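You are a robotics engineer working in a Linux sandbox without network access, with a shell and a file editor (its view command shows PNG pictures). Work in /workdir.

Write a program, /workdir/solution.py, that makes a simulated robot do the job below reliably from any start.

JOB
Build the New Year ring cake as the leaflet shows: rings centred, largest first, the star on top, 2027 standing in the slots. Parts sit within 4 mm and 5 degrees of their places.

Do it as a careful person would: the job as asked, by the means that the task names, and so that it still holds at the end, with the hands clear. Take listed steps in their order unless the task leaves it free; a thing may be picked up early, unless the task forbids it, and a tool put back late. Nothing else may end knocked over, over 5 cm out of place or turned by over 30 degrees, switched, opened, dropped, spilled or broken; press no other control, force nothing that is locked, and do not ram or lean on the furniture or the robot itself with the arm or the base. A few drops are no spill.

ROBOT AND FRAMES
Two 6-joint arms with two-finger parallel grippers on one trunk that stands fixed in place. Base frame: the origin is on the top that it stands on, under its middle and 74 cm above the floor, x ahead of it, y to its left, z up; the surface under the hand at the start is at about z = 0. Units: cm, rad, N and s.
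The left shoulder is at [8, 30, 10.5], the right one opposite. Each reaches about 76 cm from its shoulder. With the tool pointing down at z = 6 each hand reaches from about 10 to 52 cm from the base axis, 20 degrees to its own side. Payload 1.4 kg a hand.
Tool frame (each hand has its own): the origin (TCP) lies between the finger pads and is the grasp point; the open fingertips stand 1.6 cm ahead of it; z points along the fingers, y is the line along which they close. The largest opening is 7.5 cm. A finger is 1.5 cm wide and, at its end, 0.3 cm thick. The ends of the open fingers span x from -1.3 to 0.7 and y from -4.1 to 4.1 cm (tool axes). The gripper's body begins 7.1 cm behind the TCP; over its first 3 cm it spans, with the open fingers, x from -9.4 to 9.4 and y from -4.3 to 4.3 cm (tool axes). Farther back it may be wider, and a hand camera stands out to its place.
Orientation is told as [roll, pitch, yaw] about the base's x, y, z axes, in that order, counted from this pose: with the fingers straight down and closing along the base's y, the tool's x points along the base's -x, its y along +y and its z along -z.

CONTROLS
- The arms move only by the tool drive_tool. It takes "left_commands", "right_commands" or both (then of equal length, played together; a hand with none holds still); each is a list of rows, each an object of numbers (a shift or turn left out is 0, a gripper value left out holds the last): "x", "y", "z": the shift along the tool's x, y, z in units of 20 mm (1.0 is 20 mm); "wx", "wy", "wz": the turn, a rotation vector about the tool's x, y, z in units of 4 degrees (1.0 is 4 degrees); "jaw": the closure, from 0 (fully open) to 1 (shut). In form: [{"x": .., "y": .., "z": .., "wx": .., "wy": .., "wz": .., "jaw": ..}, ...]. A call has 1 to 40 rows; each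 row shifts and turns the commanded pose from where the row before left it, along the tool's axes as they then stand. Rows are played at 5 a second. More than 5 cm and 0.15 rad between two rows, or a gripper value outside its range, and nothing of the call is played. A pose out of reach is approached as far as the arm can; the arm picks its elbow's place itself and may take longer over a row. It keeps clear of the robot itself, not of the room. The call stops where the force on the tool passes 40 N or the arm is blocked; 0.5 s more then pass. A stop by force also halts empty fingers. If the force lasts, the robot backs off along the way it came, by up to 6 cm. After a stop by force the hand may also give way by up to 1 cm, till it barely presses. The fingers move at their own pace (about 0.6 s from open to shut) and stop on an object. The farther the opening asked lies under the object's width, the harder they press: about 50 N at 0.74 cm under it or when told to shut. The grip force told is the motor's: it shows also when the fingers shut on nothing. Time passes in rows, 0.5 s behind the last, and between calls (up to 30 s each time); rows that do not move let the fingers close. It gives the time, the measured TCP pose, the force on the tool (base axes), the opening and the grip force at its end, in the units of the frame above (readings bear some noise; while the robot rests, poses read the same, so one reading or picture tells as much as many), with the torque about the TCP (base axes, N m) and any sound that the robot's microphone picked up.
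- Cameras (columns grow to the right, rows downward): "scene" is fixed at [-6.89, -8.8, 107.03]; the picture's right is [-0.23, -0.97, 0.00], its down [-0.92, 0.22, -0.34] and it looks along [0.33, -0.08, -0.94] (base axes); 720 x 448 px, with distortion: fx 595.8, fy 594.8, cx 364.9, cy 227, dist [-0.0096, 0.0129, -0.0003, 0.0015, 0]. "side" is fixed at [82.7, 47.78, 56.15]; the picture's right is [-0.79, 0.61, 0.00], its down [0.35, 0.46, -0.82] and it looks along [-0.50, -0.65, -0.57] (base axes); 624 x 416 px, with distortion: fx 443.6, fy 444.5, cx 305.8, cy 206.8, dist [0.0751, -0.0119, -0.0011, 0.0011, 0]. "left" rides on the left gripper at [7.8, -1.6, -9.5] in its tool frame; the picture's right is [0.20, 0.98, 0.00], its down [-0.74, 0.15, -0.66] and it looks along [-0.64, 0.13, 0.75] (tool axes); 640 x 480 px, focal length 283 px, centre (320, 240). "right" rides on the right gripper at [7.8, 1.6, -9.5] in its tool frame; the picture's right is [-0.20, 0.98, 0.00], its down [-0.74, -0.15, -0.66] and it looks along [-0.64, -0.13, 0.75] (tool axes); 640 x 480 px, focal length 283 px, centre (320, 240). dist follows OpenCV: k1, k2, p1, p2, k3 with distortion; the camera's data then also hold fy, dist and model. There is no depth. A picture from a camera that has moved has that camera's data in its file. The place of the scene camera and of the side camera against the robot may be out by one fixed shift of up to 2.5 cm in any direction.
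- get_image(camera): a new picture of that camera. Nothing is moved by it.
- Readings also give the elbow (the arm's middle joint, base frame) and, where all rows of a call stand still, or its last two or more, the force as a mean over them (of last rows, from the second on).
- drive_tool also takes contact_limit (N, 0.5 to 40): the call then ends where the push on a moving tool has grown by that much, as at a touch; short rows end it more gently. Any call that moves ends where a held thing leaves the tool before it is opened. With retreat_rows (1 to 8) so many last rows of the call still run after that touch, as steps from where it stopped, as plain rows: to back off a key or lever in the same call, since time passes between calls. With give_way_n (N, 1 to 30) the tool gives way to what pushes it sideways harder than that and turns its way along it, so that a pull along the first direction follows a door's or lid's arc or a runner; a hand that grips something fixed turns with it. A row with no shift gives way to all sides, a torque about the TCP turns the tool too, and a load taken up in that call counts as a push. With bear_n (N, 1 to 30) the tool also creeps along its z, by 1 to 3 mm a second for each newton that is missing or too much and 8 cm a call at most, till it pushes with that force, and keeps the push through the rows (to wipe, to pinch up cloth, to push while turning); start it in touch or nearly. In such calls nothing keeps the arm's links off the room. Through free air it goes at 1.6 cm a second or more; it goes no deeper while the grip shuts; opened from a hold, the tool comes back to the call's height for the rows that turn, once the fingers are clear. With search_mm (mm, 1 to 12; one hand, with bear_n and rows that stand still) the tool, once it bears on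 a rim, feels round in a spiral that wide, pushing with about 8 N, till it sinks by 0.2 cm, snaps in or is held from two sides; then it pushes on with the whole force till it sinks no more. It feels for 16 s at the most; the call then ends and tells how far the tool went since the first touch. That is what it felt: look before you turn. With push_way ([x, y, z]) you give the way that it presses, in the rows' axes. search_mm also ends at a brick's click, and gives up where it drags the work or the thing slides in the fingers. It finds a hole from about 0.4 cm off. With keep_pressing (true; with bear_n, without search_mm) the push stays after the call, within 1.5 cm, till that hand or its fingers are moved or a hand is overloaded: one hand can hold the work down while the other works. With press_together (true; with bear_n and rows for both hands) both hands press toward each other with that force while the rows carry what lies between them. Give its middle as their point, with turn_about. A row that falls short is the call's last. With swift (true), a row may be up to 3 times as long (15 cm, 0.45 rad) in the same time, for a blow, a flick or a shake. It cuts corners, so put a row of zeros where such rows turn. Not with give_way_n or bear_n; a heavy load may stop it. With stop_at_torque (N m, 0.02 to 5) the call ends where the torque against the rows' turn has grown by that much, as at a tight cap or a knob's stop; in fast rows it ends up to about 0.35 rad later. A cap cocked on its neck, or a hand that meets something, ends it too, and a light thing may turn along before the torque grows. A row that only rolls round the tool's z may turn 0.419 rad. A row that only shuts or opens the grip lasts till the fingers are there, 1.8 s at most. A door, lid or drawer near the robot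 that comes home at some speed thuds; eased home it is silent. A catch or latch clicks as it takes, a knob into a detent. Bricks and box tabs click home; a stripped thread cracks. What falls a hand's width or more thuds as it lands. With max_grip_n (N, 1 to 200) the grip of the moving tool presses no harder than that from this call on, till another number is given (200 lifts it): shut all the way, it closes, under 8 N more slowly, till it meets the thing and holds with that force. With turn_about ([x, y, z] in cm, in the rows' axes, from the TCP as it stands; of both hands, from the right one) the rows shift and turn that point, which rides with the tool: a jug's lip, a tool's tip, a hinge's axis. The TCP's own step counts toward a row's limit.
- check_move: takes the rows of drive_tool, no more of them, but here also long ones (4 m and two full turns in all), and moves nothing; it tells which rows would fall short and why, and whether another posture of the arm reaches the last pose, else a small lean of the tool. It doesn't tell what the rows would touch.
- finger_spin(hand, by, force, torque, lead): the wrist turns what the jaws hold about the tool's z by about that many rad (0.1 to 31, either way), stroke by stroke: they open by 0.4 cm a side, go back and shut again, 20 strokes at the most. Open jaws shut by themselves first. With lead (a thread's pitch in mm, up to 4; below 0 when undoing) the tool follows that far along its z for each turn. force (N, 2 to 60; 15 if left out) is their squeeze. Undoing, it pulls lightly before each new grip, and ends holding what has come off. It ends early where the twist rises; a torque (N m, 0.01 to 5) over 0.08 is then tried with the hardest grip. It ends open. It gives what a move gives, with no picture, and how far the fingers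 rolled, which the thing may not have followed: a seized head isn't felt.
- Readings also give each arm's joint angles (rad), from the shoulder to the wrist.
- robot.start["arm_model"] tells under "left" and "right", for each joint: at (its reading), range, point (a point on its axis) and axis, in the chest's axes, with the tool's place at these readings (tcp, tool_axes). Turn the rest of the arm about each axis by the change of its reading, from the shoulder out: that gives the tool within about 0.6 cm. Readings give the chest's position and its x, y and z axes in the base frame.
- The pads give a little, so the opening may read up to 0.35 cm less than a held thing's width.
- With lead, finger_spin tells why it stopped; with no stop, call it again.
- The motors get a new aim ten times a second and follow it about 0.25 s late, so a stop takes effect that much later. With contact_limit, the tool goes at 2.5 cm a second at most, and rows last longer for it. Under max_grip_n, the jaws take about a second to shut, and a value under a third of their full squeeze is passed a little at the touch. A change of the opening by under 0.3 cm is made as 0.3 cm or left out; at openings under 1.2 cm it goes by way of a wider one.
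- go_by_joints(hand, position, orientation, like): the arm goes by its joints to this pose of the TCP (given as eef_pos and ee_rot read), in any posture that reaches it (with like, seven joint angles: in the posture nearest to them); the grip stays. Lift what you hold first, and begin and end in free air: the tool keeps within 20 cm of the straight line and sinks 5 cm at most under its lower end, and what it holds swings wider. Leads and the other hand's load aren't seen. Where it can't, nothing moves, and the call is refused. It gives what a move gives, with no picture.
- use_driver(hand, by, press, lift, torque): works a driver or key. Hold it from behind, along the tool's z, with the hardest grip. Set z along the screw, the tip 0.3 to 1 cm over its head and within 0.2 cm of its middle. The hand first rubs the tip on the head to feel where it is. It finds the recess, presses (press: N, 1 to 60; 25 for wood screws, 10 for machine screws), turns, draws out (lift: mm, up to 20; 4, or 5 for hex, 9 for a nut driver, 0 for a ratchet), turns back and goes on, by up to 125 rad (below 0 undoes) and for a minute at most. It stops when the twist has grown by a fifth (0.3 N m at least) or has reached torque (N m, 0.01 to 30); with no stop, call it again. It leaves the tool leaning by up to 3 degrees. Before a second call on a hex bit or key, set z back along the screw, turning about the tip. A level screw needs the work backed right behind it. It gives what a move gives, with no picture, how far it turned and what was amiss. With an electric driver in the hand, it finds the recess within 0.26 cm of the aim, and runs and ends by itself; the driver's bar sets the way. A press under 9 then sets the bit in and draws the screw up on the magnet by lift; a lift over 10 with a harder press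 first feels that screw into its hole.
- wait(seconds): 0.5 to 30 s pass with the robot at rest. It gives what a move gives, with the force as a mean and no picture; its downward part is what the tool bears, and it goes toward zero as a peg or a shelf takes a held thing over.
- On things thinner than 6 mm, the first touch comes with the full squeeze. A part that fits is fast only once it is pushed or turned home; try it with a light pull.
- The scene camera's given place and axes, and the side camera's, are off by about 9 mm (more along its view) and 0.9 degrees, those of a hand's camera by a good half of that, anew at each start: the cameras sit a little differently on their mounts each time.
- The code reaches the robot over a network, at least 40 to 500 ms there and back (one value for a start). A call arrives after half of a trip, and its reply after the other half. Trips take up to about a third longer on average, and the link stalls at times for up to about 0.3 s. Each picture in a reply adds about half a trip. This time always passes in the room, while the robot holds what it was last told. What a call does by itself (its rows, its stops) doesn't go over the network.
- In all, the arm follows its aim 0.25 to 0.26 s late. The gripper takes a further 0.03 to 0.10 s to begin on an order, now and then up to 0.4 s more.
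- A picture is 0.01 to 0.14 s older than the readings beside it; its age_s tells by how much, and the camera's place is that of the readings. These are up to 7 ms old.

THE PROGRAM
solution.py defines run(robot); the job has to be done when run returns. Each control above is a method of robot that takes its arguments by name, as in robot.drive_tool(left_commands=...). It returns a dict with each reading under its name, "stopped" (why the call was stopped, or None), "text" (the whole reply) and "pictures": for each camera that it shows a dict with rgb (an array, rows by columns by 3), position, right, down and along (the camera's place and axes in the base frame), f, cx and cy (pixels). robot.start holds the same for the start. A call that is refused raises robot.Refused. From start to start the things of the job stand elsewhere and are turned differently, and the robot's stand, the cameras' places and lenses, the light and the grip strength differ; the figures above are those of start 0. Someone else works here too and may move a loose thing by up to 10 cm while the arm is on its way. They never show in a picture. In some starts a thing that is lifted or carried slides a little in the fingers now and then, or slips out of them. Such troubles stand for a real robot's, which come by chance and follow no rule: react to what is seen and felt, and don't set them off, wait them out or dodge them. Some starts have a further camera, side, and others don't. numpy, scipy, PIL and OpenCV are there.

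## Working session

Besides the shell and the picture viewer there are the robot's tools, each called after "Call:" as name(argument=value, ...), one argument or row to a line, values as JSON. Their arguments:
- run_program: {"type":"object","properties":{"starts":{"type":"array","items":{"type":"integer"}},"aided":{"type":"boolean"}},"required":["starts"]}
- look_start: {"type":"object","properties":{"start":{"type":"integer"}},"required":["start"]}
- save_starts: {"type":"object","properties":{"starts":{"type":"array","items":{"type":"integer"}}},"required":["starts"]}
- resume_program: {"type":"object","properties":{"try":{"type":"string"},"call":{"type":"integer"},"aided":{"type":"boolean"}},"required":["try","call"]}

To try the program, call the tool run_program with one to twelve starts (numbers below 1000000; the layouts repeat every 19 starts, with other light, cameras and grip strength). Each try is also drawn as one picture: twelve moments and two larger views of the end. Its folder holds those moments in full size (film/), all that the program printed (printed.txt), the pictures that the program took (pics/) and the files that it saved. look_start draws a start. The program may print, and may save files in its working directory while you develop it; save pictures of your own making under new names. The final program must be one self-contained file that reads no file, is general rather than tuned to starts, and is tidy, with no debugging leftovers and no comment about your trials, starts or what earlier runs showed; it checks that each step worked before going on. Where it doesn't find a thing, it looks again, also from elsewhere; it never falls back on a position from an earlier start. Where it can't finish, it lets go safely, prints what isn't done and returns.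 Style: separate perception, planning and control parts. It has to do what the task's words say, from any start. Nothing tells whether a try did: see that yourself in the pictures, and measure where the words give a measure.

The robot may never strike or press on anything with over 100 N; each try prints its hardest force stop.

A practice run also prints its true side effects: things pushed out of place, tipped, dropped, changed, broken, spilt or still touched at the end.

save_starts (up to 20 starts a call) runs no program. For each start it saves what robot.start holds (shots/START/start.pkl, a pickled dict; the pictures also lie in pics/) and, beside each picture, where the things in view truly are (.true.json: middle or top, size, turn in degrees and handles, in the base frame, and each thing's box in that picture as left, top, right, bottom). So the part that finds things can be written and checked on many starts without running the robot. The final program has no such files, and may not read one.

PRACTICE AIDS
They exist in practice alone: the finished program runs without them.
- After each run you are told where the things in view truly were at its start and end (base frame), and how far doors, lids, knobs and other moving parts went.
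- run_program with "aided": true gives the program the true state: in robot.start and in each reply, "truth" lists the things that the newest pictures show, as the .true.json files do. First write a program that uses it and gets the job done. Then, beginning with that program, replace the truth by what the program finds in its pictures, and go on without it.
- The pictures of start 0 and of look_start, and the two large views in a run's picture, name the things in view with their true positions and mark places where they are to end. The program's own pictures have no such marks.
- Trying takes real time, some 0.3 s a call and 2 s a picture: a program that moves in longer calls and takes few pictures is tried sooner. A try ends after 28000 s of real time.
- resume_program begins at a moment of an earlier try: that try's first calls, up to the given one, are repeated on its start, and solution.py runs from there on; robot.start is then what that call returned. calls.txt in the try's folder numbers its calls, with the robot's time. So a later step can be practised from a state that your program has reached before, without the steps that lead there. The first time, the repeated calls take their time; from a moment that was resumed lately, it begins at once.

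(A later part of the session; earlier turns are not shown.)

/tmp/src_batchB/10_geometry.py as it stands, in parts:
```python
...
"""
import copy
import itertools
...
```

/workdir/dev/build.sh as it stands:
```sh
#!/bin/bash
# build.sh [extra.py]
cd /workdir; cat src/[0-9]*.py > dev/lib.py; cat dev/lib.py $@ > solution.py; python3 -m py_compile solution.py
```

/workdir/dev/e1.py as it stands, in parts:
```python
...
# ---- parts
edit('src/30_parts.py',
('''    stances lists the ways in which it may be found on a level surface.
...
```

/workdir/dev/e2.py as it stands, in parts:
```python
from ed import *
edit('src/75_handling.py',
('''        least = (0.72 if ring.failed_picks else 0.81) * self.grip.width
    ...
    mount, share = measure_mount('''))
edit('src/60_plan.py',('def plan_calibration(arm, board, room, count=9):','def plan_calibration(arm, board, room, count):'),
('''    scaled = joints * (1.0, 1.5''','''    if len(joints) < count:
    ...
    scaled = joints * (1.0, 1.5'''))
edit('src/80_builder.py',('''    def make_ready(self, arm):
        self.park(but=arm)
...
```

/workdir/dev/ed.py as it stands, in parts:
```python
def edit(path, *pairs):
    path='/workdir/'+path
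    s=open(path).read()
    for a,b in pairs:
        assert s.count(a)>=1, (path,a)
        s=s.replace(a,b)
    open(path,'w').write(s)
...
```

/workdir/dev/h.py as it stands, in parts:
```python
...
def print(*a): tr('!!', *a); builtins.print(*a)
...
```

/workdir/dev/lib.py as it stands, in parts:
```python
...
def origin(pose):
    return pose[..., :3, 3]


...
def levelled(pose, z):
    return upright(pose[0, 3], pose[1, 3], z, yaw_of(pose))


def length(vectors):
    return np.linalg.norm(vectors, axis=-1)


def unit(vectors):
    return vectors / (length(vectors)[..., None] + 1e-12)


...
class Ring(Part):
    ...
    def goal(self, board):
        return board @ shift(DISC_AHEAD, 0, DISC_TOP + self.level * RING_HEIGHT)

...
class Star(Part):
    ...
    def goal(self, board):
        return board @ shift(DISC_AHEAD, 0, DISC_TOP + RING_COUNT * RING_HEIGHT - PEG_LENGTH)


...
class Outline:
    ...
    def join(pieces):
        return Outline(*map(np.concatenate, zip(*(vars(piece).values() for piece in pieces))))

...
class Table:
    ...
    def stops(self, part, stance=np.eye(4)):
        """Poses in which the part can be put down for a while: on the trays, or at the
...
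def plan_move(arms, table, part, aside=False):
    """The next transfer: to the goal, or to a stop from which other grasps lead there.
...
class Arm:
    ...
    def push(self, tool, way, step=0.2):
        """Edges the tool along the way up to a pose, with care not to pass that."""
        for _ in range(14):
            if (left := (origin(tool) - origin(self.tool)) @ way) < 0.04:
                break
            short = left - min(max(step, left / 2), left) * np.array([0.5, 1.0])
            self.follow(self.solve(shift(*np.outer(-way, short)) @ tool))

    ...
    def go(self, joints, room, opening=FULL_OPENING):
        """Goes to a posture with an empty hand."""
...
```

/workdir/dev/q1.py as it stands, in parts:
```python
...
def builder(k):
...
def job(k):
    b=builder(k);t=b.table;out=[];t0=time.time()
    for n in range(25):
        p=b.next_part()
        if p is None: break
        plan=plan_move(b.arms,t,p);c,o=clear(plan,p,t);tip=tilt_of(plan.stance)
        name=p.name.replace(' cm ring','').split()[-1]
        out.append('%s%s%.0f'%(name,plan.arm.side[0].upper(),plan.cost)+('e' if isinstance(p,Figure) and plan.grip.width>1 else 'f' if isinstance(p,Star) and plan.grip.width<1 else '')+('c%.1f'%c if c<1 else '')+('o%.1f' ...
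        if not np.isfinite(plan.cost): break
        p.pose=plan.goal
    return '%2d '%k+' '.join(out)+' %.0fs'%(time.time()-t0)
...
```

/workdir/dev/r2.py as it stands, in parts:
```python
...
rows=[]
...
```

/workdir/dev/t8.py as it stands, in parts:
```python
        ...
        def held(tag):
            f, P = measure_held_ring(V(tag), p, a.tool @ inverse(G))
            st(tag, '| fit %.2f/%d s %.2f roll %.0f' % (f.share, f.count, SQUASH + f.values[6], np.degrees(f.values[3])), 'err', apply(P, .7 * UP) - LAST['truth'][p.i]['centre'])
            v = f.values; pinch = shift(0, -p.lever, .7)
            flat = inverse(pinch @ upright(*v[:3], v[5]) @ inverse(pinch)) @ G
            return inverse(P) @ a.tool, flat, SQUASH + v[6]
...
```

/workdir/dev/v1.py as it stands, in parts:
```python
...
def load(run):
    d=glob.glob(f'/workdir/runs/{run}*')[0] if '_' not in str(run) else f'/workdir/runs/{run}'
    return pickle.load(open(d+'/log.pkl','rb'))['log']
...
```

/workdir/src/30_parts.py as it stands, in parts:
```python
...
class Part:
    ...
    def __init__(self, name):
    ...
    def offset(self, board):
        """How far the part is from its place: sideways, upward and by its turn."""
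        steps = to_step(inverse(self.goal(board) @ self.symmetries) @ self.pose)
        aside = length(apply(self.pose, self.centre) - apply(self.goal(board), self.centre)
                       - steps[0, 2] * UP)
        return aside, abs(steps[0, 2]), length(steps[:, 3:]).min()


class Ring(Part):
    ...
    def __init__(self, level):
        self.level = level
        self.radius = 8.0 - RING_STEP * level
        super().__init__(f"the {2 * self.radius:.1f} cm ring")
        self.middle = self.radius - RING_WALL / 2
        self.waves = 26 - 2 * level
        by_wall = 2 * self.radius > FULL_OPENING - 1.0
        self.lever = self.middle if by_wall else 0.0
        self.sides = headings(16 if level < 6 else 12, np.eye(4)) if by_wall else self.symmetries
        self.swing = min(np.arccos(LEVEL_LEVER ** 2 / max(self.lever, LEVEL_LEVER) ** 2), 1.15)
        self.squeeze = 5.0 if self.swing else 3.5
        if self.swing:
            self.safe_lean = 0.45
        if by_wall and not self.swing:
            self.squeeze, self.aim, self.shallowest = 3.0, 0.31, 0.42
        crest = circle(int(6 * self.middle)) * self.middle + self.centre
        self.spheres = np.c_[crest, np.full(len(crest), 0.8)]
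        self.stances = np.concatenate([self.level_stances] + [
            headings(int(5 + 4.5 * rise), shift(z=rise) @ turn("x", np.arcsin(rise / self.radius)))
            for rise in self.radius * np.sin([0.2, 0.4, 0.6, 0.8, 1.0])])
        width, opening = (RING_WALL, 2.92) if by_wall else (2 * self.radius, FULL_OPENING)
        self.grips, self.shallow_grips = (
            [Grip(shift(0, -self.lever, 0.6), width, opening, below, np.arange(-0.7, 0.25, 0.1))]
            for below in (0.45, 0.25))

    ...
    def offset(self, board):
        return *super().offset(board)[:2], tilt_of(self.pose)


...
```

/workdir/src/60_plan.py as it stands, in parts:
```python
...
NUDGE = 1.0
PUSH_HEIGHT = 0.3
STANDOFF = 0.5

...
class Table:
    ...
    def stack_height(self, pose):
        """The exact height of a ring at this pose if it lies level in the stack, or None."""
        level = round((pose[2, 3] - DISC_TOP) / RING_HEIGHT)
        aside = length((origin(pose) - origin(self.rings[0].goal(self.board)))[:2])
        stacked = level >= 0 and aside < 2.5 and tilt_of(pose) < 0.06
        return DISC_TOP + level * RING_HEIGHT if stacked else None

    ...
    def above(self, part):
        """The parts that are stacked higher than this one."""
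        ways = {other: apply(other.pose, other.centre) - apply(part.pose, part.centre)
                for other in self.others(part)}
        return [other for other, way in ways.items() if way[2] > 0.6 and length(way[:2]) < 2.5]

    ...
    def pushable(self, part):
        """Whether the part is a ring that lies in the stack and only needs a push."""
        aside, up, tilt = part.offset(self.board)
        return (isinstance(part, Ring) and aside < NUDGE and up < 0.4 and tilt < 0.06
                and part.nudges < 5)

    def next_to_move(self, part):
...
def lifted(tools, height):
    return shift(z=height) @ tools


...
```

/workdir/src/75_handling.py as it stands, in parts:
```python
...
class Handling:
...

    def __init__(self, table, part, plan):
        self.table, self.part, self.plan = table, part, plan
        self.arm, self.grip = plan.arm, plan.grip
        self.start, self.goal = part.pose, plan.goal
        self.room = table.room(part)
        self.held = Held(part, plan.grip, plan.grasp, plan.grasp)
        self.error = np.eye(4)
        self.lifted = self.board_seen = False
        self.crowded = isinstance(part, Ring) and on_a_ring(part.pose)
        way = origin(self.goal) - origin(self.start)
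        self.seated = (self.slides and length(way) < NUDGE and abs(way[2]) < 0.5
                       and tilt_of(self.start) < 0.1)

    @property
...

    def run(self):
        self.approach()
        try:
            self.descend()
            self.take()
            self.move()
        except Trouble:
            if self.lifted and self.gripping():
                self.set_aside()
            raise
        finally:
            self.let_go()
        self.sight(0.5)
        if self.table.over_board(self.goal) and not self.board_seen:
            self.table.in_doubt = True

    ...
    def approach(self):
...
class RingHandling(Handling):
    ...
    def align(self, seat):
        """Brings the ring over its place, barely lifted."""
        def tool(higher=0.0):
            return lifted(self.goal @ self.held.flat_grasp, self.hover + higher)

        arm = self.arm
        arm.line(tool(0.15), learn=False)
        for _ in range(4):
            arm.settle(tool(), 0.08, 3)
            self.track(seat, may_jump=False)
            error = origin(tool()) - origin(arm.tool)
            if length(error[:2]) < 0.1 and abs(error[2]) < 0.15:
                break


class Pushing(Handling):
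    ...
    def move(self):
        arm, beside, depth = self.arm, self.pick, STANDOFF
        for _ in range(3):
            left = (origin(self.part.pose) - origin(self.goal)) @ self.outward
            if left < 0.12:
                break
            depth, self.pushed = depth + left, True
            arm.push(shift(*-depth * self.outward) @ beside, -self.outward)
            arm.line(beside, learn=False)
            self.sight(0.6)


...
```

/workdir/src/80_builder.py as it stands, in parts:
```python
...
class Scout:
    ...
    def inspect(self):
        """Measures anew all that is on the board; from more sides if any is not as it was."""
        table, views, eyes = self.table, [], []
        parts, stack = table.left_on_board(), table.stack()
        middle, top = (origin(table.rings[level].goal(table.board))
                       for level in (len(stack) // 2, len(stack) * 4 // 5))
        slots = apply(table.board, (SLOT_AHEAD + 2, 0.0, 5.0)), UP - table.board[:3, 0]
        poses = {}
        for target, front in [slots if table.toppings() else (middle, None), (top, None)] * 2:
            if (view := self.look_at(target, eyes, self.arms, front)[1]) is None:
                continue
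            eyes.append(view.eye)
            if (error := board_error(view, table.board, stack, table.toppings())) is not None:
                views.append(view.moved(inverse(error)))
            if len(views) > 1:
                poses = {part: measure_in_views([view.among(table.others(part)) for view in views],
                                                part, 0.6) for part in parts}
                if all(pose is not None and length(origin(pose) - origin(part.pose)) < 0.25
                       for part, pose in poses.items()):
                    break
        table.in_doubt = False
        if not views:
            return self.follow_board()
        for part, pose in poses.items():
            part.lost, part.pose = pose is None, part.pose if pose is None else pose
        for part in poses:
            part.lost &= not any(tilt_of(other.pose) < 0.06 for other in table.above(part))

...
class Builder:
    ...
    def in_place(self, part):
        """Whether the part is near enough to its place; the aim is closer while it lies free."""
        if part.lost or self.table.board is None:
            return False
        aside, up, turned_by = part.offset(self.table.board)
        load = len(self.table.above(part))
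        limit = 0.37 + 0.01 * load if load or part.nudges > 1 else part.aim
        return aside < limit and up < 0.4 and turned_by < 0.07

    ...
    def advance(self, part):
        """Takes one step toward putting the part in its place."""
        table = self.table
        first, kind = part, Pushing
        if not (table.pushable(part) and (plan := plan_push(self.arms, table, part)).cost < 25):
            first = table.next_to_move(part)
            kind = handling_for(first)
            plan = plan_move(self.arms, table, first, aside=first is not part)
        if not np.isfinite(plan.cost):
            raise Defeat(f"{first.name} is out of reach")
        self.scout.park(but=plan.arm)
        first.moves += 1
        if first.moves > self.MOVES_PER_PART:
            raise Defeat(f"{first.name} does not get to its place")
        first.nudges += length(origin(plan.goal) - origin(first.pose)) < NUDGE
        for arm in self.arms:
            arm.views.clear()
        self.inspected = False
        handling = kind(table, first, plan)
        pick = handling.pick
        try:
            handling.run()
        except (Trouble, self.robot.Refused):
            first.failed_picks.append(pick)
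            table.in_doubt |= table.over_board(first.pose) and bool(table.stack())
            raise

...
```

```bash
cd /workdir; export OMP_NUM_THREADS=1; sed -i 's/^import copy$/import contextlib\nimport copy/' src/10_geometry.py; dev/build.sh; cd dev; python3 r2.py 049 054 051 052 >/dev/null; python3 - <<'E'
import pickle,collections
R=pickle.load(open('/tmp/rows.pkl','rb'));T=collections.defaultdict(lambda:[0,0,0])
for r in R:
    if r['a'][2]<1.1 and r['z']:
        k=(r['ring'] if float(r['ring'])<11 else 'big',round(r['pitch'],1) if r['pitch']<-.25 else 0);T[k][0]+=1;T[k][1]+='DROP' in r['ev'];T[k][2]+=min(r['z'])<-.33
for k in sorted(T): print(k,T[k])
E
sed -i "s/+('t%.2f'%tip if tip>.01 else ''))/+('t%.2f'%tip if tip>.01 else '')+('p%.0f'%(10*tilt_of(plan.grasp@FINGERS_DOWN)) if isinstance(p,Ring) and tilt_of(plan.grasp@FINGERS_DOWN)>.35 else ''))/" q1.py; python3 q1.py
```

```text
('10.0', -0.7) [8, 4, np.int64(4)]
('10.0', -0.6) [4, 0, np.int64(1)]
('10.0', -0.5) [7, 1, np.int64(2)]
('10.0', -0.3) [3, 0, np.int64(0)]
('10.0', 0) [1, 0, np.int64(0)]
('5.2', -0.5) [3, 0, np.int64(0)]
('5.2', -0.3) [11, 0, np.int64(0)]
('5.2', 0) [2, 0, np.int64(0)]
('6.4', -0.3) [12, 0, np.int64(0)]
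('6.4', 0) [4, 0, np.int64(0)]
('7.6', -0.5) [1, 0, np.int64(0)]
('7.6', -0.4) [5, 0, np.int64(0)]
('7.6', -0.3) [2, 0, np.int64(0)]
('7.6', 0) [11, 1, np.int64(0)]
('8.8', -0.3) [2, 0, np.int64(0)]
('8.8', 0) [15, 0, np.int64(0)]
('big', -0.6) [3, 0, np.int64(1)]
('big', -0.5) [12, 3, np.int64(7)]
('big', -0.4) [26, 6, np.int64(9)]
('big', -0.3) [11, 0, np.int64(1)]
('big', 0) [54, 0, np.int64(1)]
 0 16.0R3p4 14.8R2 13.6R3p4 12.4R1 11.2R1 10.0L17 10.0R5p5 8.8R0 7.6R1 6.4R1 5.2R1 starR2 7R0 2R0 0R0 2R0 5s
 1 16.0R3 14.8R3p4 13.6R2 12.4R1 11.2R1 10.0L12 10.0R2p4 8.8R0 7.6R1 6.4R1 5.2R1 starR6c0.2 7R0 2R0 0R2o0.8t0.10 2R0 6s
 2 16.0L3 14.8R3p4 13.6L1 12.4R3p4 11.2R3p4 10.0L1 8.8L1 7.6R2p4 6.4L1 5.2R3p5 starL11 starL3 2L0 0L0 2L0 7L0 7s
 3 16.0R2p4 14.8R2p4 13.6R3p4 12.4R1 11.2R1 10.0L17 10.0R5p5 8.8R0 7.6R1 6.4R1 5.2R1 starR2 7R0 2R0 0R1 2R0 5s
 4 16.0R2p4 14.8R7p5 13.6R3p4 12.4R1 11.2R1 10.0L17 10.0R5p5 8.8R0 7.6R1p4 6.4R1 5.2R1 starR2 7R0 2R0 0R1o0.1 2R0 5s
 5 16.0R3p4 14.8R2 13.6R3p4 12.4R1 11.2R1 10.0L17 10.0R5p5 8.8R0 7.6R1 6.4R1 5.2R1 starR2 7R0 2R0 0R0 2R0 4s
 6 16.0R1 14.8R7p5 13.6R1 12.4R1 11.2R1 10.0R5p5 8.8R0 7.6R1p4 6.4R1 5.2R1 starR2 0R1o0.5 7R0 2R1 2R2o0.5t0.10 6s
 7 16.0R2p4 14.8R7p5 13.6R2p4 12.4R1 11.2R1 10.0L17 10.0R6p5 8.8R0 7.6R2p5 6.4R1 5.2R1 starR2 7R0 2R0 0R1 2R0 5s
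 8 16.0R2p4 14.8R2 13.6R2 12.4R1 11.2R1 10.0L13 10.0R2p4 8.8R0 7.6R1 6.4R1 5.2R1 starR2 7R0 2R0 0R1o0.3 2R0 5s
 9 16.0R3p4 14.8R6p5 13.6R3p4 12.4R1 11.2R1 10.0L18 10.0R6p5 8.8R1 7.6R1p4 6.4R1 5.2R1 starR2 7R0 2R0 0R1o0.1 2R0 5s
10 16.0R1 14.8R6p5 13.6R1 12.4R1 11.2R1 10.0R5p5 8.8R0 7.6R1 6.4R1 5.2R1 starR2 0R4o0.8t0.20 7R0 2R1 2R3o0.7t0.20 6s
11 16.0L2 14.8R4p4 13.6L2 12.4R3p4 11.2R5p4 10.0L1 8.8L1 7.6R3p4 6.4L1 5.2L3p6 starL4fo0.7 2L0 0L1 2L0 7L0 5s
12 16.0R2p4 14.8R6p5 13.6R3p4 12.4R1 11.2R1 10.0L18 10.0R6p5 8.8R0 7.6R1 6.4R1 5.2R1 starR2 7R0 2R0 0R1o0.2 2R0 5s
13 16.0R3 14.8R7p5 13.6R3p4 12.4R1 11.2R1 10.0L16 10.0R5p5 8.8R0 7.6R1p4 6.4R1 5.2R1 starR2 7R0 2R0 0R3o0.1t0.10 2R0 5s
14 16.0R1 14.8R3p4 13.6R2 12.4R1 11.2R1 10.0R7p5 8.8R0 7.6R1 6.4R1 5.2R1 starR2 0R4o0.1t0.20 7R0 2R8o0.5t0.42 2R2o0.3t0.10 8s
15 16.0R1 14.8R2 13.6R1 12.4R1 11.2R1 10.0R5p5 8.8R0 7.6R0 6.4R1 5.2R1 starR2 0R3o0.3t0.10 7R0 2R6o0.4t0.30 2R1o0.4 7s
16 16.0R3 14.8R3p4 13.6R2p4 12.4R1 11.2R1 10.0L16 10.0R5p5 8.8R0 7.6R1 6.4R1 5.2R1 starR2 7R0 2R0 0R0 2R0 5s
17 16.0R2p4 14.8R3p4 13.6R2 12.4R1 11.2R1 10.0L12 10.0R1 8.8R0 7.6R1 6.4R1 5.2R1 starR10 starR2 7R0 2R0 0R0 2R0 8s
18 16.0R2p4 14.8R7p5 13.6R3p4 12.4R1 11.2R1 10.0L19 10.0R8p5 8.8R1 7.6R1p4 6.4R1 5.2R1 starR2 7R0 2R1 0R1 2R0 5s
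```

```bash
cd /workdir/dev; export OMP_NUM_THREADS=1; cat > q2.py <<'E'
from q1 import *
for k in (0,4,9):
    b=builder(k);t=b.table;foot=origin(b.arms[0].foot)
    print(k,'board',origin(t.board),[(p.name[4:8],origin(p.pose)[:2].round().tolist(),round(length(origin(p.pose)-foot))) for p in t.rings])
    for p in t.rings[:5]:
        if p.level==1: print('  stops 14.8',[(origin(s)[:2].round().tolist(),round(length(origin(s)-foot))) for s in t.stops(p)[::12]])
        p.pose=p.goal(t.board)
    p=t.rings[5];st=t.stops(p)[::12];print('  stops',[(origin(s)[:2].round().tolist(),round(length(origin(s)-foot))) for s in st])
    pl=plan_move(b.arms,t,p);print('  goal',origin(pl.goal))
E
python3 q2.py;  python3 - <<'E'
import pickle,collections,numpy as np
R=pickle.load(open('/tmp/rows.pkl','rb'))
for r in R:
    if r['a'][2]<1.1 and r['z'] and float(r['ring'])>9 and r['pitch']<-.35:
        foot=np.array([6,30 if r['arm']=='l' else -30])
        print(r['run'],r['ring'],r['pitch'],'R%.0f'%np.hypot(*(r['a'][:2]-foot)),'z%.2f'%r['a'][2],'ez',r['errz'],'z',' '.join('%.0f'%(10*z) for z in r['z']),'| x',' '.join('%.0f'%(10*z) for z in r['x']),'|',r['open'][:2],*r['ev'])
E
```

```text
0 board [ 41.  -20.8   0. ] [('16.0', [29.0, 13.0], 49), ('14.8', [40.0, -57.0], 44), ('13.6', [45.0, 1.0], 50), ('12.4', [25.0, -46.0], 25), ('11.2', [22.0, -62.0], 35), ('10.0', [48.0, 16.0], 63), ('8.8 ', [29.0, 13.0], 49), ('7.6 ', [40.0, -57.0], 44), ('6.4 ', [45.0, 1.0], 50), ('5.2 ', [25.0, -46.0], 25)]
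  stops 14.8 []
  stops [([23.0, -60.0], 34), ([23.0, -57.0], 32), ([26.0, -60.0], 36), ([26.0, -57.0], 33), ([29.0, -60.0], 38), ([29.0, -57.0], 35), ([41.0, 12.0], 55), ([41.0, 15.0], 57), ([44.0, 12.0], 57), ([44.0, 15.0], 59), ([47.0, 12.0], 59), ([47.0, 15.0], 61)]
  goal [41.  12.2  0.4]
4 board [ 41.5 -21.    0. ] [('16.0', [29.0, 13.0], 49), ('14.8', [53.0, -57.0], 54), ('13.6', [45.0, 2.0], 50), ('12.4', [41.0, -43.0], 37), ('11.2', [34.0, -57.0], 39), ('10.0', [48.0, 17.0], 63), ('8.8 ', [29.0, 13.0], 49), ('7.6 ', [53.0, -57.0], 54), ('6.4 ', [45.0, 2.0], 50), ('5.2 ', [41.0, -43.0], 37)]
  stops 14.8 []
  stops [([36.0, -57.0], 40), ([36.0, -54.0], 38), ([38.0, -57.0], 42), ([38.0, -54.0], 40), ([42.0, -57.0], 45), ([42.0, -54.0], 43), ([42.0, 12.0], 55), ([42.0, 15.0], 57), ([44.0, 12.0], 57), ([44.0, 15.0], 59), ([48.0, 12.0], 59), ([48.0, 15.0], 61)]
  goal [41.5 12.   0.4]
9 board [ 42.9 -21.2   0. ] [('16.0', [29.0, 14.0], 49), ('14.8', [53.0, -56.0], 54), ('13.6', [46.0, 2.0], 51), ('12.4', [38.0, -46.0], 36), ('11.2', [34.0, -61.0], 42), ('10.0', [49.0, 17.0], 63), ('8.8 ', [29.0, 14.0], 49), ('7.6 ', [53.0, -56.0], 54), ('6.4 ', [46.0, 2.0], 51), ('5.2 ', [38.0, -46.0], 36)]
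  stops 14.8 []
  stops [([34.0, -60.0], 41), ([37.0, -60.0], 43), ([37.0, -57.0], 41), ([40.0, -60.0], 45), ([40.0, -57.0], 43), ([43.0, -60.0], 48), ([43.0, 12.0], 56), ([43.0, 15.0], 58), ([46.0, 12.0], 58), ([46.0, 15.0], 60)]
  goal [42.9 11.8  0.4]
210 16.0 -0.4 R47 z0.40 ez 0.27 z 1 1 1 0 -0 | x -0 -0 -0 -0 -0 | [1.43, 1.36]
210 14.8 -0.4 R50 z0.40 ez 0.18 z -3 1 0 1 0 -1 | x -0 -0 1 0 2 2 | [1.4, 1.43]
210 10.0 -0.6 R59 z0.40 ez 0.31 z 0 -1 -2 -3 -3 -3 | x 0 0 0 -1 -1 -1 | [1.43, 1.31]
211 14.8 -0.4 R42 z0.40 ez -0.49 z 2 1 -1 -2 -4 -4 -4 -4 | x 0 0 -1 -1 -2 -2 -2 -2 | [1.39, 1.39]
211 11.2 -0.4 R23 z0.40 ez -0.37 z 1 1 1 0 -0 -0 -1 -2 | x 1 1 1 1 1 1 1 1 | [1.39, 1.39]
215 14.8 -0.6 R55 z0.40 ez 0.27 z 1 -1 -1 -3 -5 -5 -6 | x -1 0 0 -0 2 2 2 | [1.42, 1.35]
215 10.0 -0.5 R54 z0.40 ez 0.36 z 1 -0 0 -1 -1 -1 | x -0 -0 0 -1 -1 -1 | [1.42, 1.4]
219 10.0 -0.5 R58 z0.40 ez 0.93 z 0 -1 -1 -1 -1 | x -2 -2 -2 -2 -2 | [1.38, 1.38]
220 14.8 -0.4 R39 z0.40 ez -0.23 z 0 0 0 -0 -1 -2 -3 | x -0 -0 0 -0 -0 -1 -1 | [1.48, 1.4]
220 12.4 -0.4 R28 z0.40 ez -0.32 z 1 0 1 -0 -1 -2 | x 0 0 0 1 -0 -0 | [1.44, 1.43]
220 11.2 -0.5 R20 z0.40 ez -0.15 z 0 0 0 0 0 1 1 1 | x -1 -1 -0 -0 -0 -0 -0 -0 | [1.48, 1.32]
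222 16.0 -0.4 R48 z0.40 ez 0.17 z -1 -1 -2 | x 0 5 8 | [1.39, 1.38] DROP
222 14.8 -0.5 R51 z0.40 ez 0.02 z -3 -4 -4 -6 | x 0 -4 -6 -9 | [1.36, 1.26] DROP
222 14.8 -0.6 R52 z0.55 ez 0.18 z 1 0 0 -0 -1 -1 -1 | x 2 3 2 4 4 4 4 | [1.26, 1.23]
222 13.6 -0.4 R49 z0.40 ez 0.07 z -3 -3 -3 -3 -6 -6 | x 0 -5 -6 -6 -6 -6 | [1.41, 1.2] DROP
222 10.0 -0.7 R61 z0.40 ez 0.15 z 0 -1 -1 -1 | x -2 -1 -1 -1 | [1.38, 1.36] he right arm cannot reach
222 10.0 -0.6 R56 z0.40 ez 0.06 z 1 1 1 0 -2 -2 | x 2 2 2 0 0 0 | [1.42, 1.42]
223 14.8 -0.4 R49 z0.40 ez 0.63 z 1 0 0 0 -1 | x 1 1 -1 -0 -0 | [1.36, 1.36]
223 10.0 -0.5 R55 z0.40 ez 0.81 z -2 -6 -6 -6 -7 | x -0 4 4 5 5 | [1.4, 1.24] DROP
226 14.8 -0.4 R49 z0.40 ez 0.0 z 1 -0 -0 -0 -0 | x 1 0 0 2 2 | [1.43, 1.36]
226 14.8 -0.4 R49 z0.61 ez 0.01 z 1 | x -1 | [1.88] DROP
226 14.8 -0.4 R50 z0.65 ez -0.05 z 1 | x 1 | [1.84] DROP
226 14.8 -0.5 R49 z0.61 ez -0.09 z 1 | x -1 | [1.51] DROP
226 10.0 -0.6 R58 z0.40 ez 0.28 z 1 -2 -1 -2 -2 | x -2 -1 -1 -1 -1 | [1.41, 1.4]
304 16.0 -0.4 R49 z0.40 ez 0.22 z -2 -3 -4 | x 1 -1 -6 | [1.39, 1.29] DROP
304 13.6 -0.4 R51 z0.40 ez -0.03 z 1 -0 -0 -1 -3 -3 -4 -6 | x 0 0 0 2 2 2 -0 0 | [1.44, 1.37]
304 10.0 -0.7 R63 z0.40 ez 0.21 z 0 -3 -3 -3 -4 -4 -5 -5 | x 1 1 1 1 1 1 1 1 | [1.43, 1.33]
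307 16.0 -0.4 R49 z0.40 ez 0.28 z -1 -1 -0 -1 -2 -2 -3 -4 | x -0 2 -1 -1 -1 -1 -1 -1 | [1.48, 1.33]
307 13.6 -0.4 R51 z0.40 ez 0.01 z 1 0 0 -1 -2 -2 | x 1 1 1 1 2 1 | [1.4, 1.37]
307 10.0 -0.5 R56 z0.05 ez 0.2 z 0 -0 0 -0 -0 | x 2 1 1 1 1 | [1.4, 1.37]
309 16.0 -0.4 R50 z0.40 ez 0.28 z 1 0 0 -0 -1 | x 0 0 0 0 0 | [1.46, 1.36]
309 10.0 -0.7 R65 z0.84 ez 0.3 z 0 -2 | x -2 1 | [1.43, 1.43] DROP
309 10.0 -0.7 R63 z0.61 ez 0.18 z 0 0 0 0 1 1 1 1 | x 1 1 1 0 0 0 0 0 | [1.26, 1.29]
310 14.8 -0.6 R56 z0.40 ez 0.15 z 1 -0 -0 -1 -2 -2 | x -1 -1 -1 -1 -1 -1 | [1.36, 1.3]
310 10.0 -0.5 R56 z0.40 ez 0.33 z 1 0 0 0 -0 -0 | x -1 -1 -1 -1 -2 -1 | [1.46, 1.46]
313 16.0 -0.4 R50 z0.40 ez 0.74 z -1 -4 | x 1 -2 | [1.38, 1.38] DROP
313 14.8 -0.5 R54 z0.40 ez -0.06 z 1 -1 -1 -3 -4 -4 -5 -5 | x -0 1 1 2 0 0 0 0 | [1.44, 1.38]
313 13.6 -0.4 R52 z0.40 ez 0.36 z 1 -0 0 -1 -1 -3 -3 | x 1 1 1 0 0 0 0 | [1.38, 1.38]
313 13.6 -0.4 R52 z1.05 ez 0.4 z 0 -0 -0 -0 -1 -2 -1 -2 | x 3 2 2 2 3 3 3 3 | [1.44, 1.34]
314 14.8 -0.5 R52 z0.40 ez 0.24 z 1 -0 -0 -1 -3 -4 -4 -4 | x -1 -3 -3 -2 -0 -0 -0 0 | [1.43, 1.4]
314 10.0 -0.5 R56 z0.40 ez 0.47 z 1 -1 -1 -0 -0 | x -0 -1 -1 -1 -1 | [1.49, 1.38]
315 14.8 -0.5 R40 z0.40 ez -0.28 z 0 -0 0 -1 -2 -2 -3 | x -1 -1 -1 -1 -1 -1 -1 | [1.43, 1.36]
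315 12.4 -0.4 R29 z0.40 ez -0.43 z -0 0 0 -0 -1 -2 -3 -3 | x 1 1 1 2 2 0 2 0 | [1.43, 1.4]
315 11.2 -0.5 R21 z0.40 ez -0.25 z 0 -0 -0 -1 -1 -2 | x -1 -1 -1 -1 -1 -1 | [1.43, 1.36]
316 16.0 -0.4 R50 z0.40 ez 0.15 z 1 -1 -1 -1 -1 | x 1 2 1 2 2 | [1.38, 1.38]
316 14.8 -0.5 R55 z0.40 ez -0.07 z 0 -0 -0 -1 -3 -3 -5 -6 | x -2 -2 -2 -2 -4 -4 -5 -5 | [1.44, 1.36]
316 13.6 -0.5 R54 z0.40 ez -0.02 z 0 -1 -1 -3 -5 -5 -6 -6 | x 0 -0 -0 -0 1 3 3 4 | [1.38, 1.36]
316 13.6 -0.5 R54 z0.36 ez -0.05 z 0 0 0 -1 -1 -1 -1 | x 0 0 0 0 0 0 0 | [1.2, 1.2]
316 10.0 -0.7 R65 z0.40 ez 0.01 z 0 -1 -1 -5 -5 -5 -6 | x -1 4 4 3 3 3 2 | [1.48, 1.36]
319 10.0 -0.5 R55 z0.40 ez 0.39 z -1 -3 -3 -4 -5 -6 -6 | x -1 -1 -1 2 6 6 6 | [1.46, 1.29]
320 16.0 -0.5 R48 z0.40 ez 0.43 z 0 -1 -3 | x 2 -0 4 | [1.52, 1.39] DROP
320 14.8 -0.4 R51 z0.40 ez 0.12 z 1 0 0 0 -0 | x 0 0 0 1 1 | [1.46, 1.35]
320 13.6 -0.4 R49 z0.40 ez 0.12 z 1 1 1 1 0 | x 0 0 0 1 1 | [1.47, 1.33]
320 10.0 -0.7 R62 z0.40 ez 0.48 z -0 -3 | x -2 -0 | [1.43, 1.4] DROP
320 10.0 -0.6 R58 z0.66 ez 0.25 z 1 -0 -1 -2 -3 -3 | x 0 0 0 -1 -1 -1 | [1.47, 1.36]
322 16.0 -0.4 R48 z0.40 ez 0.4 z 1 -1 -1 -1 -2 -3 -4 | x 1 1 -0 -1 -1 -1 -1 | [1.38, 1.34]
322 14.8 -0.5 R55 z0.40 ez 0.1 z 0 -1 -1 -3 -4 -4 | x 2 1 1 2 2 2 | [1.39, 1.38]
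322 13.6 -0.4 R52 z0.70 ez 0.2 z 1 -1 -1 -2 -4 -4 -5 | x 0 0 0 -1 -0 -0 -0 | [1.45, 1.34]
322 10.0 -0.7 R63 z0.40 ez 0.77 z -0 -4 | x -1 -2 | [1.39, 1.38] DROP
322 10.0 -0.7 R63 z1.05 ez 0.49 z -0 -6 -8 | x -0 -3 -1 | [1.41, 1.26] DROP
```

```bash
cd /workdir; export OMP_NUM_THREADS=1; cat > /tmp/e.py <<'E'
import sys,re; sys.path.insert(0,'dev')
from ed import edit,cut
edit('src/30_parts.py',('''        if self.swing:
            self.safe_lean = 0.45
        if by_wall and not self.swing:
            self.squeeze, self.aim, self.shallowest = 3.0, 0.31, 0.42
''','''        if self.swing:
            self.safe_lean, self.shallowest = 0.45, 0.17
        elif by_wall:
            self.squeeze, self.shallowest = 3.0, 0.42
'''),("for below in (0.45, 0.25))","for below in (0.55 if self.swing else 0.45, 0.25))"))
edit('src/60_plan.py',("PUSH_HEIGHT = 0.3\n","PUSHABLE = 0.72\nPUSH_HEIGHT = 0.42\n"),
('''        """Whether the part is a ring that lies in the stack and only needs a push."""
        aside, up, tilt = part.offset(self.board)
        return (isinstance(part, Ring) and aside < NUDGE and up < 0.4 and tilt < 0.06
                and part.nudges < 5)
''','''        """Whether the part is a ring that only needs a push. One that lies farther off the
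        ring below has sunk into that and would jam."""
        aside, up, tilt = part.offset(self.board)
        if not isinstance(part, Ring) or up > 0.4 or tilt > 0.06 or part.nudges > 4:
            return False
        below = [length((origin(ring.pose) - origin(part.pose))[:2])
                 for ring in self.rings[:part.level][-1:]]
        return aside < NUDGE and max(below, default=0.0) < PUSHABLE
'''))
edit('src/75_handling.py',('''        arm, beside, depth = self.arm, self.pick, STANDOFF
        for _ in range(3):
            left = (origin(self.part.pose) - origin(self.goal)) @ self.outward
            if left < 0.12:
                break
            depth, self.pushed = depth + left, True
''','''        arm, beside, depth, deepest = self.arm, self.pick, STANDOFF, STANDOFF + self.left + 0.5
        for _ in range(3):
            if self.left < 0.12 or depth >= deepest or not self.table.pushable(self.part):
                break
            depth, self.pushed = min(depth + self.left + 0.1, deepest), True
'''),('''    def run(self):
        arm, ring = self.arm, self.part
        self.outward = unit((origin(ring.pose) - origin(self.goal)) * (1, 1, 0))
        self.riders, self.pushed = self.table.above(ring), False
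        self.approach()
''','''    def __init__(self, table, part, plan):
        super().__init__(table, part, plan)
        self.outward = unit((origin(part.pose) - origin(self.goal)) * (1, 1, 0))
        self.riders, self.pushed = table.above(part), False

    @property
    def left(self):
        """How far the ring has still to go."""
        return (origin(self.part.pose) - origin(self.goal)) @ self.outward

    def run(self):
        self.approach()
'''),('''        """Brings the ring over its place, barely lifted."""''','''        """Brings the ring over its place, barely lifted; less nicely if it is slipping out."""'''),
('''            if length(error[:2]) < 0.1 and abs(error[2]) < 0.15:
''','''            laxity = 1.0 if self.held.values[2] > -0.45 else 2.2
            if length(error[:2]) < 0.1 * laxity and abs(error[2]) < 0.15 * laxity:
'''))
edit('src/80_builder.py',('''        load = len(self.table.above(part))
        limit = 0.37 + 0.01 * load if load or part.nudges > 1 else part.aim
''','''        limit = 0.39 if part.nudges > 2 else 0.34 if self.table.above(part) else part.aim
'''),('''        poses = {}
        for target''','''        poses = {}
        for ring in stack:
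            if (height := table.stack_height(ring.pose)) is not None:
                ring.pose = levelled(ring.pose, height)
        for target'''),("        first.nudges += length(origin(plan.goal) - origin(first.pose)) < NUDGE\n","        first.nudges += length(origin(plan.goal) - origin(first.pose)) < NUDGE\n"))
E
python3 /tmp/e.py; grep -n "a figure" runs/054_start315/trace.txt | head; dev/tr.sh 054_start315 1080 1400 "seat|state" | head -70
```

```text
11: 135       found a figure 2 [17.41  6.23  0.76] Y-23 err [-0.18 -0.14 -0.04] T0/0
12: 135       found a figure 2 [14.75  0.81  0.89] Y-25 err [-0.26 -0.15  0.09] T0/0
13: 135       found a figure 7 [20.16 11.58  0.7 ] Y-25 err [-0.01 -0.09 -0.1 ] T0/0
17: 160       found a figure 0 [12.08 -4.7   1.27] Y-26 err [-0.34 -0.16  0.47] T0/0
489:1808 a figure 2 left cost 0.2 width 0.8 pitch -0.0 [17.41  6.23  0.76] -> [29.72 12.03  1.2 ]
552:1970 !! Trouble: a figure 2 does not go into its seat
554:1970 a figure 2 left cost 1.2 width 0.8 pitch -0.3 [17.95  6.68  0.8 ] -> [29.72 12.03  1.2 ]
557:1972 !! Trouble: a figure 2 has moved
566:2011 !! Not in place: a figure 2, a figure 0, a figure 2, a figure 7.
578:2012 END a figure 2 OFF [-13.05  -7.42] z-0.4 T53 Y-26
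1083 #124 held 0.77 1.21/2 [ 0.1 -0.06 0.11 -0.01 -0. 0.01 0.9 ] err [0.3 0.1 0.47] T65/66 OFF [-5.1 -1.4] z-2.1 T66 Y-1
1090 #125 held 0.73 1.21/2 [-0.05 -0.04 0.07 -0.04 -0. -0.01 0.89] err [ 0.75 0.35 -0.26] T2/3 OFF [-1.5 -0.4] z-0.2 T3 Y-19
1096 #126 held 0.89 1.21/2 [-0.05 -0.03 0.05 -0.02 0.01 -0.01 0.88] err [ 0.7 0.36 -0.12] T1/1 OFF [0. 0.] z-0.2 T1 Y-17
1100 #127 held 0.87 1.21/2 [-0.05 -0.04 0.03 -0.03 0.01 -0.01 0.88] err [ 0.62 0.28 -0.14] T1/2 OFF [0.1 0. ] z-0.3 T2 Y-17
1103 #128 held 0.86 1.21/2 [-0.05 -0.03 0.01 -0.06 0.01 -0.01 0.87] err [ 0.73 0.24 -0.14] T3/4 OFF [0. 0.] z-0.5 T4 Y-17
1103 tip 0.43 hover 0.26
1108 #129 rest 0.5 0.84/170 step [ 0.13 0.15 -0.28] err [ 0.06 0.16 -0.3 ] T0/0 OFF [0.1 0. ] z0.0 T0 Y-17
1108 stacked 13.6 0.77/155 [-0.13 0.05] err [0.02 0.01 0. ] T0/0
1108 stacked 14.8 0.77/70 [0.05 0.05] err [ 0.01 -0. 0. ] T0/0
1108 judged [0.12 0.01 0. ] board 0.99/73
1120 the 12.4 cm ring right cost 3.2 width 1.5 pitch -0.4 [ 33.87 -21.36 0.4 ] -> [42.49 4.54 5.4 ]
1129 #130 rest 1.5 0.88/166 step [-0.12 -0.14 -0.36] err [-0.42 -0.12 -0.36] T0/0 
1132 #131 rest 0.4 0.87/155 step [-0.23 0.07 -0.07] err [-0.65 -0.05 -0.43] T0/0 
1137 lowered to -0.06 [-0.5 0.4 0.9]
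1140 #132 held 0.73 1.43/3 [ 0.14 0. -0.03 0. 0.01 0.01 0.91] err [-0.24 -0.35 -0.56] T0/0 
1148 #133 held 0.88 1.40/2 [0.14 0. 0.01 0. 0.04 0. 0.91] err [-0.22 -0.26 0.2 ] T60/60 
1153 #134 held 0.81 1.40/2 [0.12 0.01 0.03 0.01 0.04 0.01 0.9 ] err [ 0.39 -0.4 0.56] T60/61 OFF [-4. 2.3] z-1.2 T61 Y-19
1159 #135 held 0.72 1.40/2 [ 0.21 0.01 -0.04 -0.01 -0.01 0.02 0.9 ] err [ 0.55 -0.58 -0.17] T0/1 OFF [-1.3 0.9] z-0.1 T1 Y-9
1164 ** MOVED almond ring13.6 [40.8, 4.7, 4.7] -107.0 -> [40.5, 4.6, 4.7] -106.0 tilt 0
1165 #136 held 0.71 1.40/1 [ 0.2 0.03 -0.09 -0.01 -0.02 0.02 0.9 ] err [ 0.42 -0.52 -0.16] T0/0 OFF [-0.2 0.1] z0.0 T0 Y-10
1169 #137 held 0.76 1.40/2 [ 0.05 0.04 -0.18 -0.04 -0.03 -0.01 0.91] err [ 0.46 -0.52 -0.2 ] T2/2 OFF [0. 0.2] z-0.2 T2 Y-10
1173 #138 held 0.68 1.40/2 [ 0.16 0.09 -0.26 -0. 0.01 0.01 0.9 ] err [ 0.48 -0.64 -0.19] T0/0 OFF [0. 0.2] z0.0 T0 Y-9
1178 #139 held 0.75 1.30/9 [ 0.01 0.03 -0.29 -0.05 -0.02 -0.01 0.87] err [ 0.72 -0.7 -0.13] T3/2 OFF [0. 0.] z-0.1 T2 Y-9
1178 tip 0.77 hover 0.10
1183 #140 rest 0.5 0.77/153 step [ 0.07 0.05 -0.04] err [ 0.25 -0.29 -0.07] T1/0 OFF [0. 0.] z0.0 T0 Y-9
1183 stacked 12.4 0.74/148 [0.04 0.01] err [ 0.02 -0.14 0. ] T0/0
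1183 stacked 13.6 0.77/69 [-0.22 0.49] err [ 0. -0.12 0. ] T0/0
1183 judged [ 0.02 -0.14 0. ] board 0.98/62
1183 look_at [42.49 4.54 4. ] 0
1205 look_at [42.49 4.54 5.4 ] 1
1211 look_at [42.49 4.54 4. ] 2
1238 look_at [42.49 4.54 5.4 ] 3
1263 inspected #144 16.0:0.12 14.8:0.09 13.6:0.32 12.4:0.07
1277 the 11.2 cm ring right cost 4.1 width 1.5 pitch -0.5 [ 25.99 -34.66 0.4 ] -> [42.49 4.54 6.8 ]
1284 #145 rest 1.5 0.94/200 step [-0.58 -0.34 -0.19] err [-0.89 -0.09 -0.19] T1/0 
1286 #146 rest 0.4 0.91/184 step [-0.11 -0.05 -0.06] err [-1. -0.14 -0.25] T1/0 
1290 lowered to -0.16 [-0.6 -1. 3. ]
1293 #147 held 0.91 1.43/1 [-0.09 -0.04 0.05 0.02 0.01 0. 0.92] err [-0.66 0.12 -0.27] T1/0 
1300 #148 held 0.94 1.36/2 [-0.11 -0.02 -0.05 0.04 0.02 0.01 0.89] err [-0.44 0.2 0.01] T50/52 
1306 #149 held 0.87 1.36/3 [-0.08 -0.04 -0.02 0.04 0.01 0. 0.88] err [-0.09 0.36 0.28] T51/52 OFF [ 0.6 -3.4] z-1.2 T52 Y73
1312 #150 held 0.84 1.36/2 [-0.09 -0.06 -0.07 -0.01 0.01 0.01 0.88] err [-0.12 0.42 -0.04] T0/1 OFF [ 0.2 -1. ] z0.1 T1 Y62
1318 #151 held 0.81 1.36/2 [-0.09 -0.06 -0.12 -0.02 0. 0. 0.88] err [0.03 0.35 0. ] T1/1 OFF [-0.3 0. ] z0.0 T1 Y61
1321 #152 held 0.82 1.36/2 [-0.08 -0.05 -0.19 -0.05 -0.01 -0. 0.88] err [ 0.13 0.26 -0.11] T2/2 OFF [-0.2 0. ] z-0.1 T2 Y61
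1321 tip 0.47 hover 0.10
1326 #153 rest 0.5 0.79/168 step [-0.21 0.15 -0.1 ] err [ 0.09 -0.1 0.07] T0/0 OFF [-0.2 0. ] z0.0 T0 Y60
1326 stacked 11.2 0.80/168 [-0.16 0.08] err [0.05 0.02 0. ] T0/0
1326 stacked 12.4 0.71/94 [ 0.07 -0.06] err [ 0.04 -0.02 0. ] T0/0
1326 judged [-0.15 0.02 0. ] board 1.00/75
1338 the 10.0 cm ring left cost 1.1 width 1.5 pitch -0.3 [45.42 41.29 0.4 ] -> [42.49 4.54 8.2 ]
1346 #154 rest 1.5 0.81/158 step [-0.16 0.45 -0.3 ] err [-0.11 0.27 -0.3 ] T0/0 
1349 #155 rest 0.4 0.08/15 step [-0.91 0.31 0.31] err [4.08 0.02 0.01] T0/0 
1349 #155 rest 0.8 0.14/26 step [-2.34 1.5 0.33] err [2.67 1.26 0.03] T5/0 
1349 !! Trouble: the 10.0 cm ring is not where it was
1349 look_at [45.26 41.73 0.1 ] 0
1352 look_at [45.26 41.73 0.1 ] 1
1357 #157 recognise 10.0:53/70 10.0:53/68 10.0:51/65 10.0:52/69 10.0:52/65
1357 found the 10.0 cm ring [40.13 42.39 0.3 ] Y-1 err [-0.15 0.35 -0.1 ] T0/0
1357 the 10.0 cm ring left cost 1.2 width 1.5 pitch -0.3 [40.13 42.39 0.3 ] -> [42.49 4.54 8.2 ]
1365 #158 rest 1.5 0.91/176 step [ 0.14 -0.15 -0.17] err [-0.01 0.19 -0.27] T0/0 
1371 #159 rest 0.4 0.87/156 step [-0.08 0.15 0.06] err [-0.09 0.34 -0.21] T0/0 
1375 lowered to -0.08 [-0.7 -0.7 2. ]
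1378 #160 held 0.83 1.43/2 [ 0.02 -0.04 0.01 0.01 -0.01 -0.01 0.91] err [-0.02 -0.04 -0.26] T0/0 
1384 #161 held 0.89 1.36/2 [ 0.03 -0.04 -0.05 0.05 -0.02 -0.01 0.87] err [ 0.04 -0.17 0.13] T34/36 
1390 #162 held 0.82 1.36/3 [ 0.01 -0.04 -0.03 0.05 -0.01 -0. 0.86] err [-0.36 -0.48 0.15] T37/37 OFF [1.1 2.1] z0.2 T37 Y-57
1395 #163 held 0.80 1.36/3 [-0. -0.06 -0.04 0.01 -0.01 0. 0.86] err [-0.41 -0.47 -0.09] T0/0 OFF [0.7 1.2] z0.0 T0 Y-53
1400 #164 held 0.82 1.36/3 [-0.01 -0.06 -0.01 -0. -0. 0. 0.86] err [-0.35 -0.41 -0.03] T0/0 OFF [ 0. -0.1] z0.1 T0 Y-53
```

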